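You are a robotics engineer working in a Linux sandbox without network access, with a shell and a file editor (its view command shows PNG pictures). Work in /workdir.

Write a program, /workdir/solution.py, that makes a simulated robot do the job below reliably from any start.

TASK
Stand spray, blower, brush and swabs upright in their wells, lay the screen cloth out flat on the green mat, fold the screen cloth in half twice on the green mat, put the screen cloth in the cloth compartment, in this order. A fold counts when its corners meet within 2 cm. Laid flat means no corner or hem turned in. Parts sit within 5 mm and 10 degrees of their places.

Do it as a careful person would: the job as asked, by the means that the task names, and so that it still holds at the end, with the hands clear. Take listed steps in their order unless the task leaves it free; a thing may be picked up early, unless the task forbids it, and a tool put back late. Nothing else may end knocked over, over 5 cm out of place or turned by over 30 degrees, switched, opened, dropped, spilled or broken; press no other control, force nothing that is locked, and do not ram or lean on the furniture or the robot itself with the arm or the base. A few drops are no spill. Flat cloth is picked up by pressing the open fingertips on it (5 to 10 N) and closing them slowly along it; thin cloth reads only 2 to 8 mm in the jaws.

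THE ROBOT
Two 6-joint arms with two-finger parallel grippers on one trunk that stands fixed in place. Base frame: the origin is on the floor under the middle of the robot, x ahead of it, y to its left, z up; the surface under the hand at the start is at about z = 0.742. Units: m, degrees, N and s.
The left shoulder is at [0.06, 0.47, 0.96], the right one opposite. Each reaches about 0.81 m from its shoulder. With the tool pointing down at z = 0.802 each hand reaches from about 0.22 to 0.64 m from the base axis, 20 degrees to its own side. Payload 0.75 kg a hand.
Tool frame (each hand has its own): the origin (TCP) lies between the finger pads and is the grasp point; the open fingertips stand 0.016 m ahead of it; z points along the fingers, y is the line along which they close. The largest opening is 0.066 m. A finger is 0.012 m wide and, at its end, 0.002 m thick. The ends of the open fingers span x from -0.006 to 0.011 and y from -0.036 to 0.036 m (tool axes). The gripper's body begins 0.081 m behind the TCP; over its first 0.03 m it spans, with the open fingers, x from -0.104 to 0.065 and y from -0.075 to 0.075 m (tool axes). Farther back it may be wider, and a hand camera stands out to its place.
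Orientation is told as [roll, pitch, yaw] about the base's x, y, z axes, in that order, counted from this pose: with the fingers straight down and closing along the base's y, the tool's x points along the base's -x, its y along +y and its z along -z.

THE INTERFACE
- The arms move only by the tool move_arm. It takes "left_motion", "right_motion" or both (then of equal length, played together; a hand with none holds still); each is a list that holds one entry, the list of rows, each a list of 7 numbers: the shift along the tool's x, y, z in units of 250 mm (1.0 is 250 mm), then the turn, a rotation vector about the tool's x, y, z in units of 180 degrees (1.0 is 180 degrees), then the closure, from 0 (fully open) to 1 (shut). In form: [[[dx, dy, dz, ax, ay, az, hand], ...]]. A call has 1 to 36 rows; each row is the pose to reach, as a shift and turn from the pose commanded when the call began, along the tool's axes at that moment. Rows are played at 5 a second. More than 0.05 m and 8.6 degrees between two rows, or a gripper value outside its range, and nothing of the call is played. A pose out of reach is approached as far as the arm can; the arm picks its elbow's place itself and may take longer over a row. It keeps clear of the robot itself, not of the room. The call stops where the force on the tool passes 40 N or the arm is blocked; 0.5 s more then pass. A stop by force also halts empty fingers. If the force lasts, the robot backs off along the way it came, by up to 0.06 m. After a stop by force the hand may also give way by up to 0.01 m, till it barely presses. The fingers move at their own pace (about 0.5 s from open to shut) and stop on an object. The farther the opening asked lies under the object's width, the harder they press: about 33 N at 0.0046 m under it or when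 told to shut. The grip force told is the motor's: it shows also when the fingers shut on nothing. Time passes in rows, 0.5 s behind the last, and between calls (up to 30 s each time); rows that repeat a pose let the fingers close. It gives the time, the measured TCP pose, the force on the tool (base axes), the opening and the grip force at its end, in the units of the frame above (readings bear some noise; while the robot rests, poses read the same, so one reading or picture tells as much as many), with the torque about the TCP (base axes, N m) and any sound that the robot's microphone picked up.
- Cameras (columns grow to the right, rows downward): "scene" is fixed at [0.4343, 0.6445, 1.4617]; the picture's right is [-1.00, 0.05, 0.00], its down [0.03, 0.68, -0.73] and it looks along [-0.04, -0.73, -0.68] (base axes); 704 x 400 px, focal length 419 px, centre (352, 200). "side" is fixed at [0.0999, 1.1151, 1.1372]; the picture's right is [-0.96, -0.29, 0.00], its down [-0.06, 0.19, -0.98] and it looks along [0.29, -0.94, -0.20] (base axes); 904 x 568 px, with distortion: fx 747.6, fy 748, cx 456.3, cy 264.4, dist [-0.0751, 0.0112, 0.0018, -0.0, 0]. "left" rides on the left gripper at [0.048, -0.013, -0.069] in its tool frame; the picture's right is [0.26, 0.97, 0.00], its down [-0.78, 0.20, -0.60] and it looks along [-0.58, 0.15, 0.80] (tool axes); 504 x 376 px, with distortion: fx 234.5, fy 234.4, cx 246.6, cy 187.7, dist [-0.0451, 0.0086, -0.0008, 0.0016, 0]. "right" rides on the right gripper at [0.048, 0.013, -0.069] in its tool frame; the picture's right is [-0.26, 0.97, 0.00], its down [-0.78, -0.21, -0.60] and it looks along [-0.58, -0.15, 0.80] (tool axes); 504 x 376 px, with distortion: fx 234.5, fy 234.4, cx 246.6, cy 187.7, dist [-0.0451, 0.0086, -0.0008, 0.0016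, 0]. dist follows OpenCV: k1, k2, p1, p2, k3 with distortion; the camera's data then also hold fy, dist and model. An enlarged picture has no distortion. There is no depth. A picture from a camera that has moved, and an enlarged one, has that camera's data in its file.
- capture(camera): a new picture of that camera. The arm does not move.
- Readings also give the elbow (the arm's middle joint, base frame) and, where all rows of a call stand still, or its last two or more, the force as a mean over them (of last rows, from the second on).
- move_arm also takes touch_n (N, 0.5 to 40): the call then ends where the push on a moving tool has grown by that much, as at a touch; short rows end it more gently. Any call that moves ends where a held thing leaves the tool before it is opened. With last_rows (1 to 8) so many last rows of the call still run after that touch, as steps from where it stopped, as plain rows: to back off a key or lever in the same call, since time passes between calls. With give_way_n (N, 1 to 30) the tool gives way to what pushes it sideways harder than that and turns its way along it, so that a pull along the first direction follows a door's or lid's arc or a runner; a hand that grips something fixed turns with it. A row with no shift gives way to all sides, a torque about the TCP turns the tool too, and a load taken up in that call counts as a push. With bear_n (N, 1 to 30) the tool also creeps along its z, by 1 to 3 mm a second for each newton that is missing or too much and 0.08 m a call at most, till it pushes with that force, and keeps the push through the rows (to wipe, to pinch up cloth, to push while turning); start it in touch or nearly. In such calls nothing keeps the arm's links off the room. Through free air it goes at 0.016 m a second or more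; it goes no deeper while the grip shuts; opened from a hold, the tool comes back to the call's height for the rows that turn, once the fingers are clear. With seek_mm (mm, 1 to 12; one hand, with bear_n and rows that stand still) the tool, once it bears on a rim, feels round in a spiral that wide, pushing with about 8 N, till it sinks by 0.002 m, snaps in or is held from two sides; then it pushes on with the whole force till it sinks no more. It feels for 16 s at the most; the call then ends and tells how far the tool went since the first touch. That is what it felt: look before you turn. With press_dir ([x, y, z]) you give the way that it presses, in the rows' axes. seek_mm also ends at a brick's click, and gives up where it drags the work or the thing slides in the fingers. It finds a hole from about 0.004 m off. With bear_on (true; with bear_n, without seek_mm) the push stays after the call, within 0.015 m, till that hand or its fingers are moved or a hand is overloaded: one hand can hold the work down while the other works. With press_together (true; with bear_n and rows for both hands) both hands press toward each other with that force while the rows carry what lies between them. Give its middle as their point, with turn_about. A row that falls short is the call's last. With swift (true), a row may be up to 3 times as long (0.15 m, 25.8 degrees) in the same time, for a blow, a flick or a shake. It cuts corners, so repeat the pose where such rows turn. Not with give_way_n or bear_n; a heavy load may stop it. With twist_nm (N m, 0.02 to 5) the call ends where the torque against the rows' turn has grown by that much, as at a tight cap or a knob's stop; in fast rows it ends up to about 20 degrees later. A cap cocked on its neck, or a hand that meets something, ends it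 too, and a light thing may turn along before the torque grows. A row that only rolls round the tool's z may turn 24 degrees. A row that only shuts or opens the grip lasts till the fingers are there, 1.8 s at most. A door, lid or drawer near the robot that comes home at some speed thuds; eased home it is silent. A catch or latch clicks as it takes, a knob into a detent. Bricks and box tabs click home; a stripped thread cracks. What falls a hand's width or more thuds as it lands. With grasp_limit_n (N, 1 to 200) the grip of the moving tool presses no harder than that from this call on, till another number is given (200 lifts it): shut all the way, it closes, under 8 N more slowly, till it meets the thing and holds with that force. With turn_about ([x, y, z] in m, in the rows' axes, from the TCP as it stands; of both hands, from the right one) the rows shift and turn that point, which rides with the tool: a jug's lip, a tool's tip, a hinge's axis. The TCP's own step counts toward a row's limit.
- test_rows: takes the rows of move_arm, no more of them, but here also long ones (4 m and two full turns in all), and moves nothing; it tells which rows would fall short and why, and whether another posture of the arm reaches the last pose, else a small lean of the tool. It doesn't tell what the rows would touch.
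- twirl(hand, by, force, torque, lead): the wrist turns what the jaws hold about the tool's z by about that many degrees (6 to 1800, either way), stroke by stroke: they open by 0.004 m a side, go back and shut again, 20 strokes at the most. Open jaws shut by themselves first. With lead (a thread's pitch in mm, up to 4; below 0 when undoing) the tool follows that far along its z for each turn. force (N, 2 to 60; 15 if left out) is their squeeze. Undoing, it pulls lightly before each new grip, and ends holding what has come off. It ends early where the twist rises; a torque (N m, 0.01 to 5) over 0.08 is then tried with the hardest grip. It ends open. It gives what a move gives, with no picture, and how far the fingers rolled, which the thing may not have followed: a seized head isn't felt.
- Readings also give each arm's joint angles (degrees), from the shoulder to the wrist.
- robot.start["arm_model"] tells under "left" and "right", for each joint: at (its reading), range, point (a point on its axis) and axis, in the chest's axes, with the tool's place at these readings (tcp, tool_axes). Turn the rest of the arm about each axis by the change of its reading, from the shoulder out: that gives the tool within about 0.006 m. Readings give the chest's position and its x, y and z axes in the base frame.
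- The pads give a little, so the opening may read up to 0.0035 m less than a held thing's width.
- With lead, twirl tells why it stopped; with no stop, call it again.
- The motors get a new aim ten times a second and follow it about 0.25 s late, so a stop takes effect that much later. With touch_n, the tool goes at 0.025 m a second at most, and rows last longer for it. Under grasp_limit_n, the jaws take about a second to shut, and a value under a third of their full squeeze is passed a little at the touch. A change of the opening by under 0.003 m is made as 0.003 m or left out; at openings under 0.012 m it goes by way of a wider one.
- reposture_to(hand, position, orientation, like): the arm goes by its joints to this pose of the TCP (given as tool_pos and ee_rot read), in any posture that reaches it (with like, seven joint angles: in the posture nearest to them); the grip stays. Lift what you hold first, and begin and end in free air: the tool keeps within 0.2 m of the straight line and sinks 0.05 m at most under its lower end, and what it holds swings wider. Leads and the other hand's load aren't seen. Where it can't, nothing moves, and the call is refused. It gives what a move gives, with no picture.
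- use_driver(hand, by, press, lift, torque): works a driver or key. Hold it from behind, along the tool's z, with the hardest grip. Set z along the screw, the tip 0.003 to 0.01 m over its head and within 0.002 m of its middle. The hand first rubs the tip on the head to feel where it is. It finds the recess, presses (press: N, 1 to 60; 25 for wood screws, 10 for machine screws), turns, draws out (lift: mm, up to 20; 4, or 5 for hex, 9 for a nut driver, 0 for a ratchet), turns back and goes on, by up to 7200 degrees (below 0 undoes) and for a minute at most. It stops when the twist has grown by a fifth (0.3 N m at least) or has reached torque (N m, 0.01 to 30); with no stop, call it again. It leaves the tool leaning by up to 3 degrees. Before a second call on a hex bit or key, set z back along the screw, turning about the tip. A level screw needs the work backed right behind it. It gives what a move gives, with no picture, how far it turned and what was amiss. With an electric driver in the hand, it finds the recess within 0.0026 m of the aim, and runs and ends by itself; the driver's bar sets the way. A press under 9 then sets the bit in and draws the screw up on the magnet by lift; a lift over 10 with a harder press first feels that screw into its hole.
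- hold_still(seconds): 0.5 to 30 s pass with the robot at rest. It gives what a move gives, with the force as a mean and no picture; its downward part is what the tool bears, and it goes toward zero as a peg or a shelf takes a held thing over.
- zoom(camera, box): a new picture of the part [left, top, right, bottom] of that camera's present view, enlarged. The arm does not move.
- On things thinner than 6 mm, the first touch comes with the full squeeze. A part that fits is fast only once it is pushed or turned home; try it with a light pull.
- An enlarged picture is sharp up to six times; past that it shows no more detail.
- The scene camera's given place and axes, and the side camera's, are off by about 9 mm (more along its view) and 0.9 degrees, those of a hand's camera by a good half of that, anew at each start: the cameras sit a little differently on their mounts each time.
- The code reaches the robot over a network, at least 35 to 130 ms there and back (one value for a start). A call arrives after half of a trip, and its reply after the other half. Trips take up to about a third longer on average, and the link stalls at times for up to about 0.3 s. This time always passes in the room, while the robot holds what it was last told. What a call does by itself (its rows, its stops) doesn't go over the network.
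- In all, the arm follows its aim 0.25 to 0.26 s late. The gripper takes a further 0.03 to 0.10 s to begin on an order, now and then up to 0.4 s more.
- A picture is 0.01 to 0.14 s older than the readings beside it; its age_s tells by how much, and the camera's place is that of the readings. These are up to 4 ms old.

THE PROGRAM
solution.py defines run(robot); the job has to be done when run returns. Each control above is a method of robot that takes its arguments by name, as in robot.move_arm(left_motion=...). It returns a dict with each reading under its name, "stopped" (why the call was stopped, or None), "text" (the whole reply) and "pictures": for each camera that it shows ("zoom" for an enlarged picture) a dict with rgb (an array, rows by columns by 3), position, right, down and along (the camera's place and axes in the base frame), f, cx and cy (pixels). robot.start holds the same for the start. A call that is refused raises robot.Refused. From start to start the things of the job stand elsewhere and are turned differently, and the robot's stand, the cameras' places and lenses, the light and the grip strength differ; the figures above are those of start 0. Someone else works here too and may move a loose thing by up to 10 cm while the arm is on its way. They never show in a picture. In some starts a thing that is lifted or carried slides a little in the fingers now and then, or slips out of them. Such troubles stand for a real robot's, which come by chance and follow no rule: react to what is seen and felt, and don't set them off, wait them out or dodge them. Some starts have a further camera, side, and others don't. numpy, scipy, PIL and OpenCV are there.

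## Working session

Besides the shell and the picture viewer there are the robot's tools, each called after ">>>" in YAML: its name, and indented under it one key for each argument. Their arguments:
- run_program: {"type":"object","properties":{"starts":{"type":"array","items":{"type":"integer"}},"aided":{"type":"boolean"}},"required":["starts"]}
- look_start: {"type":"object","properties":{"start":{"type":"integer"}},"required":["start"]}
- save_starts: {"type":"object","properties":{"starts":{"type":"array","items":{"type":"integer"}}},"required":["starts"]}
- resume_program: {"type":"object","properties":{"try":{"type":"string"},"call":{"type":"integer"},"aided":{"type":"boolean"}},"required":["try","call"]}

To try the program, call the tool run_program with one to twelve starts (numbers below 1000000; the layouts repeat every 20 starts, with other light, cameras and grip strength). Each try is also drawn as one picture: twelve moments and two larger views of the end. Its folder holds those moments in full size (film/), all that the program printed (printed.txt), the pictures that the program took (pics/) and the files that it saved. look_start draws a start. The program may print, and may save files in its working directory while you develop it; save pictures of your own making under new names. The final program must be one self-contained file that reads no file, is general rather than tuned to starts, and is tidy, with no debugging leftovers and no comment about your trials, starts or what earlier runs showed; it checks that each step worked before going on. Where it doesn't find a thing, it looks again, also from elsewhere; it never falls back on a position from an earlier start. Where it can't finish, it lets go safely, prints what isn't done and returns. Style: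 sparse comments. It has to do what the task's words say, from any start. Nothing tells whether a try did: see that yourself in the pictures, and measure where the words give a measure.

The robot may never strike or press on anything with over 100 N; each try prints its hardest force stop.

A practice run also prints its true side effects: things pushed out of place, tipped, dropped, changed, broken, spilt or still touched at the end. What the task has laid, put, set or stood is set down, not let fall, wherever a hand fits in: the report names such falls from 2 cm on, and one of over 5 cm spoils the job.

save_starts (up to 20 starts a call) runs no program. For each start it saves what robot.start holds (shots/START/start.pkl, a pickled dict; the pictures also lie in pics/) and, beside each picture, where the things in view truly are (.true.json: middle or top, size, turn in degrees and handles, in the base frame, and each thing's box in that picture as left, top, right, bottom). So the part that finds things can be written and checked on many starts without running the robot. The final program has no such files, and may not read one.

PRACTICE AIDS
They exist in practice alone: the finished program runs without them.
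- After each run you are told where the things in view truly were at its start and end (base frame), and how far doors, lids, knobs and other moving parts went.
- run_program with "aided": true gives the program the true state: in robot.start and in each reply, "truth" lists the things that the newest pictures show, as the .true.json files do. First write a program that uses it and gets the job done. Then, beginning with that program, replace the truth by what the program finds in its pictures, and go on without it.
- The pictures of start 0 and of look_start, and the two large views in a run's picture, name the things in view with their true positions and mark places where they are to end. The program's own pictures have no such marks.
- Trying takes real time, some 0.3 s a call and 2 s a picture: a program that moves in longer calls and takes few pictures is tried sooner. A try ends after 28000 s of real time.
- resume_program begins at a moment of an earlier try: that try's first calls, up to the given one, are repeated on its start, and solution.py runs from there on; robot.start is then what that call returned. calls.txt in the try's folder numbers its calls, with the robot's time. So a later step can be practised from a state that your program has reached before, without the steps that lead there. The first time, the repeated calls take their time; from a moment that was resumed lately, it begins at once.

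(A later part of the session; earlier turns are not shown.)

View /workdir/tmp/g1.png

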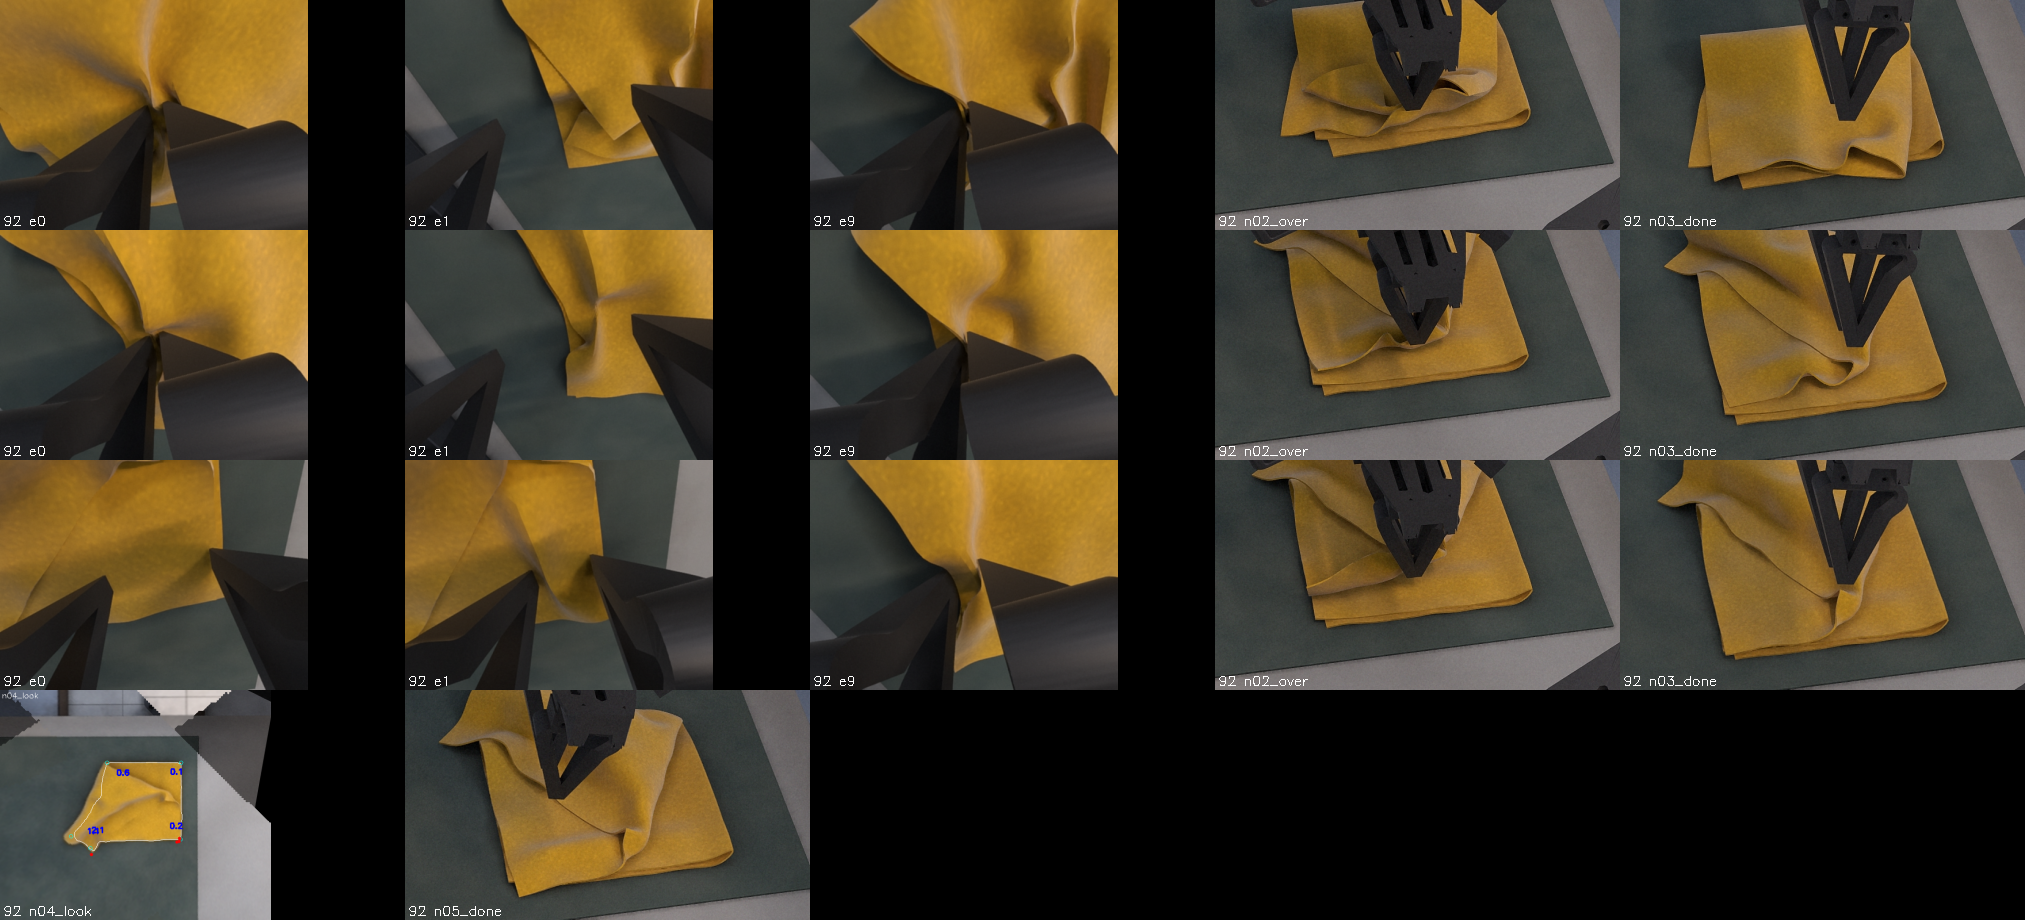

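```bash
cd /workdir; wc -l src/*.py; cat src/i_folds.py
```

```text
   202 src/a_geometry.py
   410 src/b_arms.py
   189 src/c_calibration.py
   295 src/d_items.py
   162 src/e_sheet.py
   396 src/f_wells.py
   149 src/g_fingers.py
   268 src/h_spread.py
   112 src/i_folds.py
    30 src/z_run.py
  2213 total
# ---------------------------------------------------------------- folding and stowing the cloth

HALF = CLOTH / 2
ROUNDS = 30
# How far the sides of a flat cloth may be off in length and in straightness.
FLAT = (0.012, 0.0105)
CLOTH_STEPS = ["lay the cloth out flat", "fold it once", "fold it a second time", "put it in its compartment"]
FOLD = [(0.0, 0.157), (0.07, 0.147), (0.02, 0.122), (-0.087, 0.04), (-0.127, 0.012)]
# The opening and the tilt with which the strip's end and the packet's fold are scooped up.
END_SCOOP = (0.036, 3)
FOLD_SCOOP = (0.036, 3)
TWO_LAYERS = 0.0036
# The fingertips' y from the case's middle, their height and their pitch as the packet is drawn over the wall.
OVER_THE_WALL = [(0.21, 0.035, 20), (0.15, 0.05, 20), (0.09, 0.052, 20), (0.03, 0.04, 20)]
SHORT = 0.001
LEAVE = [(0.004, 0.01), (0.034, 0.08)]


class Folder(Spreader):
    """Spreads the cloth, folds it from far to near and from right to left, and draws it into the case."""

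    def __init__(self, fingers, mat, packer):
        super().__init__(fingers, mat)
        self.packer, self.done, self.slips, self.tolerance, self.fold = packer, 0, 0, np.array(FLAT), Lay(mat, FOLD)

    def lies_as(self, sheet, depth, width, within):
        """Whether the cloth lies on the mat, about square to it, as a rectangle of this size."""
        log("misfit", depth, width, np.round(sheet.misfit(depth, width), 4), round(sheet.box.yaw, 1))
        return ((np.array(sheet.misfit(depth, width)) < within).all() and abs(sheet.box.yaw) < 15
                and (abs(self.mat.local(sheet.outline)) < self.mat.size / 2 + HALO).all())

    def fold_first(self, sheet):
        """Pinches the cloth up at the middles of its sides, so that it hangs doubled, and lays it down so."""
        options, turn = {}, self.fold.frame.yaw - sheet.box.yaw
        for side, (near, far) in zip(HANDS[::-1], sheet.corners().swapaxes(0, 1)):
            middle = (near + far) / 2 - SIGN[side] * 0.014 * sheet.box.axes[1]
            options[side] = self.fingers.grips(side, [(0, middle, unit(far - near))], (), (0,))
        grips = self.pair_up(options, turn, self.fold)
        if grips is None:
            return self.step(sheet)
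        self.fingers.pinch(sheet, grips, 0.04, tries=1)
        self.done = 2
        self.hang_and_lay(turn, self.fold)

    def fold_second(self, strip):
        """Scoops up the right end and carries it over onto the left one, where it unrolls ahead of the fingers."""
        fingers, arm, (start, end) = self.fingers, self.rig.arms["right"], strip.corners().mean(0)
        way = unit(end - start)
        self.rig.park("left")
        fingers.scoop(strip, start + HALO * way, way, END_SCOOP[0] + 0.005 * self.slips, END_SCOOP[1])
        tip, yaw = fingers.tip("right")[:2], bearing(way) - 90
        if arm.gap < TWO_LAYERS and self.slips < 2:
            self.slips += 1
            note("thin", self.rig, pts=around(at(tip, 0.76), 0.09))
            return fingers.carry(0.06, right=[fingers.pose("right", at(start, MAT_Z + 0.008), yaw)])
        self.done, self.slips = 3, 0
        self.around, self.trail = end - HALF / 2 * way, unit([1, 1])
        inset = (tip - start) @ way
        length = norm(end - start) - 2 * inset - SHORT
        note("scooped", self.rig, pts=around(at(tip, 0.76), 0.09))
        arc = [at(tip + way * length * (1 - np.cos(angle)) / 2, MAT_Z + 0.018 + 0.062 * np.sin(angle))
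               for angle in np.radians([25, 50, 75, 100, 125, 150, 180])]
        fingers.carry(0.1, right=[fingers.pose("right", point, yaw) for point in arc])
        note("over", self.rig, pts=around(arc[-1], 0.1))
        self.rig.jaws({"right": 0.022}, rows=3)
        self.rig.move(speed=0.08, right=[fingers.pose("right", arc[-1] + at(way * (inset + far), high), yaw) for far, high in LEAVE])

    def stow(self, packet):
        """Scoops the packet up by its fold and draws it low over the case's wall. Gives whether it lies inside."""
        fingers, packer = self.fingers, self.packer
        packer.find_case()
        fingers.obstacles = packer.obstacles(None)
        case, (start, end) = packer.case, packet.corners().mean(0)
        way = unit(end - start)
        fingers.scoop(packet, start + HALO * way, way, *FOLD_SCOOP)
        last = HALF / 2 - 0.007 - (end - fingers.tip("right")[:2]) @ way
        note("scooped", self.rig, pts=around(fingers.tip("right"), 0.1))
        self.around, self.trail = case.point(COMPARTMENT), None
        fingers.carry(0.08, right=[tipped(at(case.point([COMPARTMENT[0], y]), FLOOR_Z + height), facing(case.yaw + 90, pitch, -90))
                                   for y, height, pitch in OVER_THE_WALL + [(last, 0.03, 10), (last, 0.018, 10)]])
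        note("inside", self.rig, pts=around(at(self.around, 0.76), 0.1))
        fingers.release("right", opening=0.035)
        view = packer.find_case()
        packet = sheet_in([view, self.rig.look("scene")], FLOOR_Z + 0.007)
        packer.confirm(view)
        if packet is None:
            return False
        packet.views = [view, view]
        note("stowed", self.rig, packet)
        log("off", packer.case.local(packet.box.centre) - COMPARTMENT, packet.box.yaw - packer.case.yaw, packet.misfit(HALF, HALF))
        return (abs(packer.case.local(packet.outline) - COMPARTMENT).max() < COMPARTMENT_SIZE / 2
                and abs(packet.box.size - HALF).max() < 0.025)

    def work(self):
        for _ in range(ROUNDS):
            sheet = self.look()
            with contextlib.suppress(Lost):
                if self.done == 3 and self.lies_as(sheet, HALF, HALF, 0.03):
                    if self.stow(sheet):
                        return
                elif self.done == 2 and self.lies_as(sheet, HALF, CLOTH, 0.025):
                    self.fold_second(sheet)
                elif self.lies_as(sheet, CLOTH, CLOTH, self.tolerance):
                    self.done = 1
                    self.fold_first(sheet)
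                else:
                    self.done = 0
                    if max(sheet.misfit(CLOTH, CLOTH)) < 0.03:
                        self.tolerance = np.minimum(self.tolerance + 0.002, 1.5 * np.array(FLAT))
                    self.step(sheet)
            self.fingers.put_down()
        raise GiveUp("the cloth could not be folded")
```

```bash
cd /workdir; cat src/g_fingers.py src/z_run.py dev/build.py dev/vary.py
```

```text
# ---------------------------------------------------------------- taking and putting down cloth

PINCH = 0.043
PINCH_FORCE = 7
EMPTY = 0.0006
SIGN = {"left": 1, "right": -1}

Grip = namedtuple("Grip", "cost pose way")


def other_than(side):
    return HANDS[side == "left"]


def tipped(point, axes):
    """The pose with the fingertips at this point."""
    return point - TIP * axes[:, 2], axes


def pitched(pose, way, degrees):
    """The pose turned about its fingertips, so that they point more to this way."""
    return tipped(tip_of(pose), rotation(np.radians(-degrees) * at(left_of(way), 0)) @ pose[1])


class Fingers:
    """The two hands as they take, carry and put down cloth."""

    def __init__(self, rig, obstacles):
        self.rig, self.arms, self.obstacles = rig, rig.arms, obstacles
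        self.misses = 0

    def holding(self):
        return [side for side in HANDS if self.arms[side].closure > 0.9]

    def tip(self, side):
        return tip_of(self.arms[side].pose)

    def pose(self, side, point, yaw):
        pose = self.arms[side].reach(point, yaw, ahead=TIP)
        if pose is None:
            raise Lost
        return pose

    def grips(self, side, spots, keys=(), swings=(0, 20, -20)):
        """Grips at these spots from which the keys, as (point, turn), can be reached; the best first."""
        arm, grips = self.arms[side], []
        for (cost, middle, way), swing, turn in itertools.product(spots, swings, (90, -90)):
            closing = bearing(way) + swing
            pose = arm.level(at(middle, CLOTH_Z), closing + turn)
            if pose is None or middle[0] < 0.262 or room([pose, raised(pose, 0.05)], PINCH, self.obstacles) < 0.006:
                continue
            route = [pose, arm.reach(pose[0] + 0.12 * UP, closing + turn)]
            route += [arm.reach(key, closing + turn + more, ahead=TIP) for key, more in keys]
            if all(route):
                rolls = np.array([wrap(arm.yaw(step) - arm.outward(step[0])) for step in route])
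                if abs(np.diff(rolls)).max() < 170:
                    grips.append(Grip(cost + abs(swing) / 10 + lean_of(pose) / 20 + abs(rolls).max() / 120, pose, towards(closing)))
        return sorted(grips, key=lambda grip: grip.cost)

    def approach(self, sheet, poses, opening, height, reach=0.01):
        """Checks from close by where the cloth is, and brings the open fingers down to this height over the poses."""
        rig, over = self.rig, {side: self.arms[side].above(pose, 0.12) for side, pose in poses.items()}
        closures = dict.fromkeys(poses, 1 - opening / JAW)
        if rig.move(speed=0.22, closures=closures, **over):
            rig.park(*poses)
            if rig.move(speed=0.22, closures=closures, **over):
                raise Lost
        if sheet:
            poses = {side: (pose[0] + at(sheet.shift_in(rig.look(side), tip_of(pose)[:2], reach), 0), pose[1])
                     for side, pose in poses.items()}
        stopped = rig.move(speed=0.14, **{side: raised(pose, height + 0.02) for side, pose in poses.items()})
        rig.settle(*poses, within=0.0015)
        if stopped or any(norm(self.arms[side].pose[0] - self.arms[side].goal[0]) > 0.008 for side in poses):
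            raise Lost
        rig.move(speed=0.06, relax=False, **{side: raised(pose, height) for side, pose in poses.items()})

    def pinch(self, sheet, grips, opening=PINCH, height=0.002, tries=3):
        """Presses the open fingertips on the cloth and closes them. A hand that misses tries again farther in."""
        self.misses += 1
        for attempt in range(tries):
            self.approach(sheet, {side: (grip.pose[0] + at(grip.way, 0) * 0.004 * attempt, grip.pose[1])
                                  for side, grip in grips.items()}, opening, height, 0.03 if attempt else 0.01)
            for side in grips:
                self.rig.press(side, PINCH_FORCE, bear_on=True)
            for side in grips:
                for rows in (6, 2, 2):
                    if not self.rig.press(side, PINCH_FORCE, 0.0, rows=rows):
                        break
            goals = {side: self.arms[side].goal for side in grips}
            for lift in (0.004, 0.018):
                self.rig.move(speed=0.06, **{side: raised(goal, lift) for side, goal in goals.items()})
            log("pinched", [(side, self.arms[side].gap) for side in grips])
            grips = {side: grip for side, grip in grips.items() if self.arms[side].gap < EMPTY}
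            if not grips:
                self.misses = 0
                return
        raise Lost

    def scoop(self, sheet, edge, way, opening, tilt):
        """Takes all layers at an edge with the right hand: one finger stays on them while the other sweeps in."""
        arm = self.arms["right"]
        pose = arm.level(at(edge + way * (opening / 2 - 0.006), CLOTH_Z), bearing(way) - 90)
        if pose is None:
            raise Lost
        self.approach(sheet, {"right": pitched(pose, way, tilt)}, opening, 0.002)
        if self.rub({"right": way * opening / 2}, np.linspace(opening, 0, 9)[1:], PINCH_FORCE):
            self.rig.press("right", PINCH_FORCE, 0.0, rows=2)
        self.carry(0.06, right=[raised(arm.goal, 0.004), raised(arm.goal, 0.014)])
        log("scooped", arm.gap, (self.tip("right")[:2] - edge) @ way)

    def carry(self, speed, **routes):
        stopped = self.rig.move(speed=speed, **routes)
        if stopped or any(self.arms[side].gap < EMPTY for side in routes):
            raise Lost

    def rub(self, shifts, openings, force):
        """Presses each hand on the mat and slides it by its shift, through these openings. Gives the reason of a stop."""
        plans = {}
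        for side, shift in shifts.items():
            arm = self.arms[side]
            self.rig.press(side, force, bear_on=True)
            plans[side] = [(arm.inverse(arm.aim[0] + at(shift, 0) * row / len(openings), arm.aim[1], arm.wanted), 1 - opening / JAW)
                           for row, opening in enumerate(openings, 1)]
        aside = {"press_dir": (-UP @ arm.aim[1]).tolist()} if len(shifts) == 1 else {}
        stopped = self.rig.send(plans, bear_n=force, **aside)
        for side in shifts:
            arm = self.arms[side]
            arm.aim = (at(arm.aim[0], arm.forward(arm.joints)[0][2]), arm.aim[1])
            arm.goal, arm.wanted, arm.aim_known = arm.pose, arm.joints, False
        return stopped

    def release(self, *sides, opening=0.03):
        if sides:
            self.rig.jaws(dict.fromkeys(sides, opening), rows=3)
            self.rig.lift(*sides)

    def put_down(self):
        """Lays down whatever still hangs from a hand, and lifts both hands clear."""
        self.release(*[side for side in self.holding() if self.arms[side].gap < EMPTY])
        sides = self.holding()
        high = [side for side in sides if self.tip(side)[2] > MAT_Z + 0.04]
        if len(sides) == 1 and high:
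            self.rig.park(other_than(sides[0]))
        routes = {side: self.arms[side].reach(np.array([0.45, SIGN[side] * 0.12 - 0.05, MAT_Z + 0.015]),
                                              self.arms[side].yaw(self.arms[side].goal), ahead=TIP) for side in high}
        if routes and all(routes.values()):
            self.rig.move(**routes)
        self.release(*sides)
        self.rig.lift(*HANDS)
# ---------------------------------------------------------------- the job

def withdraw(rig):
    rig.lift(*HANDS, height=TRAVEL_Z)
    rig.park()


def run(robot):
    rig, items, packer, folder = Rig(robot), kit(), None, None
    try:
        mat = calibrate(rig)
        packer = Packer(rig, mat, items)
        packer.find_case()
        for item in items:
            packer.pack(item)
        packer.heap = packer.heap[:0]
        withdraw(rig)
        folder = Folder(Fingers(rig, packer.obstacles(None)), mat, packer)
        folder.work()
        print("The kit is packed.")
    except Exception as trouble:
        log(traceback.format_exc())
        undone = [f"stand the {item.name} in its well" for item in items if not item.packed]
        undone += CLOTH_STEPS[folder.done if folder else 0:]
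        print(f"Stopped: {str(trouble) or type(trouble).__name__}. Not done: {', '.join(undone)}.")
        if packer and packer.held:
            packer.set_down(packer.loose()[0])
        elif folder:
            folder.fingers.put_down()
    withdraw(rig)
"""build.py: final; build.py dev: the same with logging; build.py lib; build.py dev/xN.py"""
import sys,glob,re,ast
parts=sorted(glob.glob('/workdir/src/[a-y]_*.py'))
mode=sys.argv[1] if len(sys.argv)>1 else 'final'
lib='\n\n'.join(open(p).read() for p in parts)
open('/workdir/dev/lib.py','w').write(lib+'\nlog=print\ndef note(*a,**k): pass\n')
run=open('/workdir/src/z_run.py').read()
pre=open('/workdir/dev/devtools.py').read()+'\n\n'+open('/workdir/dev/xlib.py').read()+'\n\n'
if mode=='final':
    out='\n'.join(l for l in (lib+'\n\n'+run).split('\n') if not re.match(r'\s*(log\(|note\(|\w+\.views = )',l)); ast.parse(out)
elif mode=='dev':
    run=run.replace('Rig(robot)','Rig(Spy(robot))').replace('        packer = Packer(','        checkpoint("cal", rig, mat=mat)\n        packer = Packer(')
    run=run.replace('        folder = Folder(','        checkpoint("items", rig, mat=mat, case=packer.case)\n        folder = Folder(')
    out=lib+'\n\n'+pre+open('/workdir/dev/vary.py').read()+'\n\n'+run
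elif mode!='lib': out=lib+'\n\n'+pre+run.split('def run(')[0]+open(mode).read()
if mode!='lib': open('/workdir/solution.py','w').write(out)
ROUNDS=12
END_SCOOP=FOLD_SCOOP=((.041,.045,.049)[which_start()%3],3)
```

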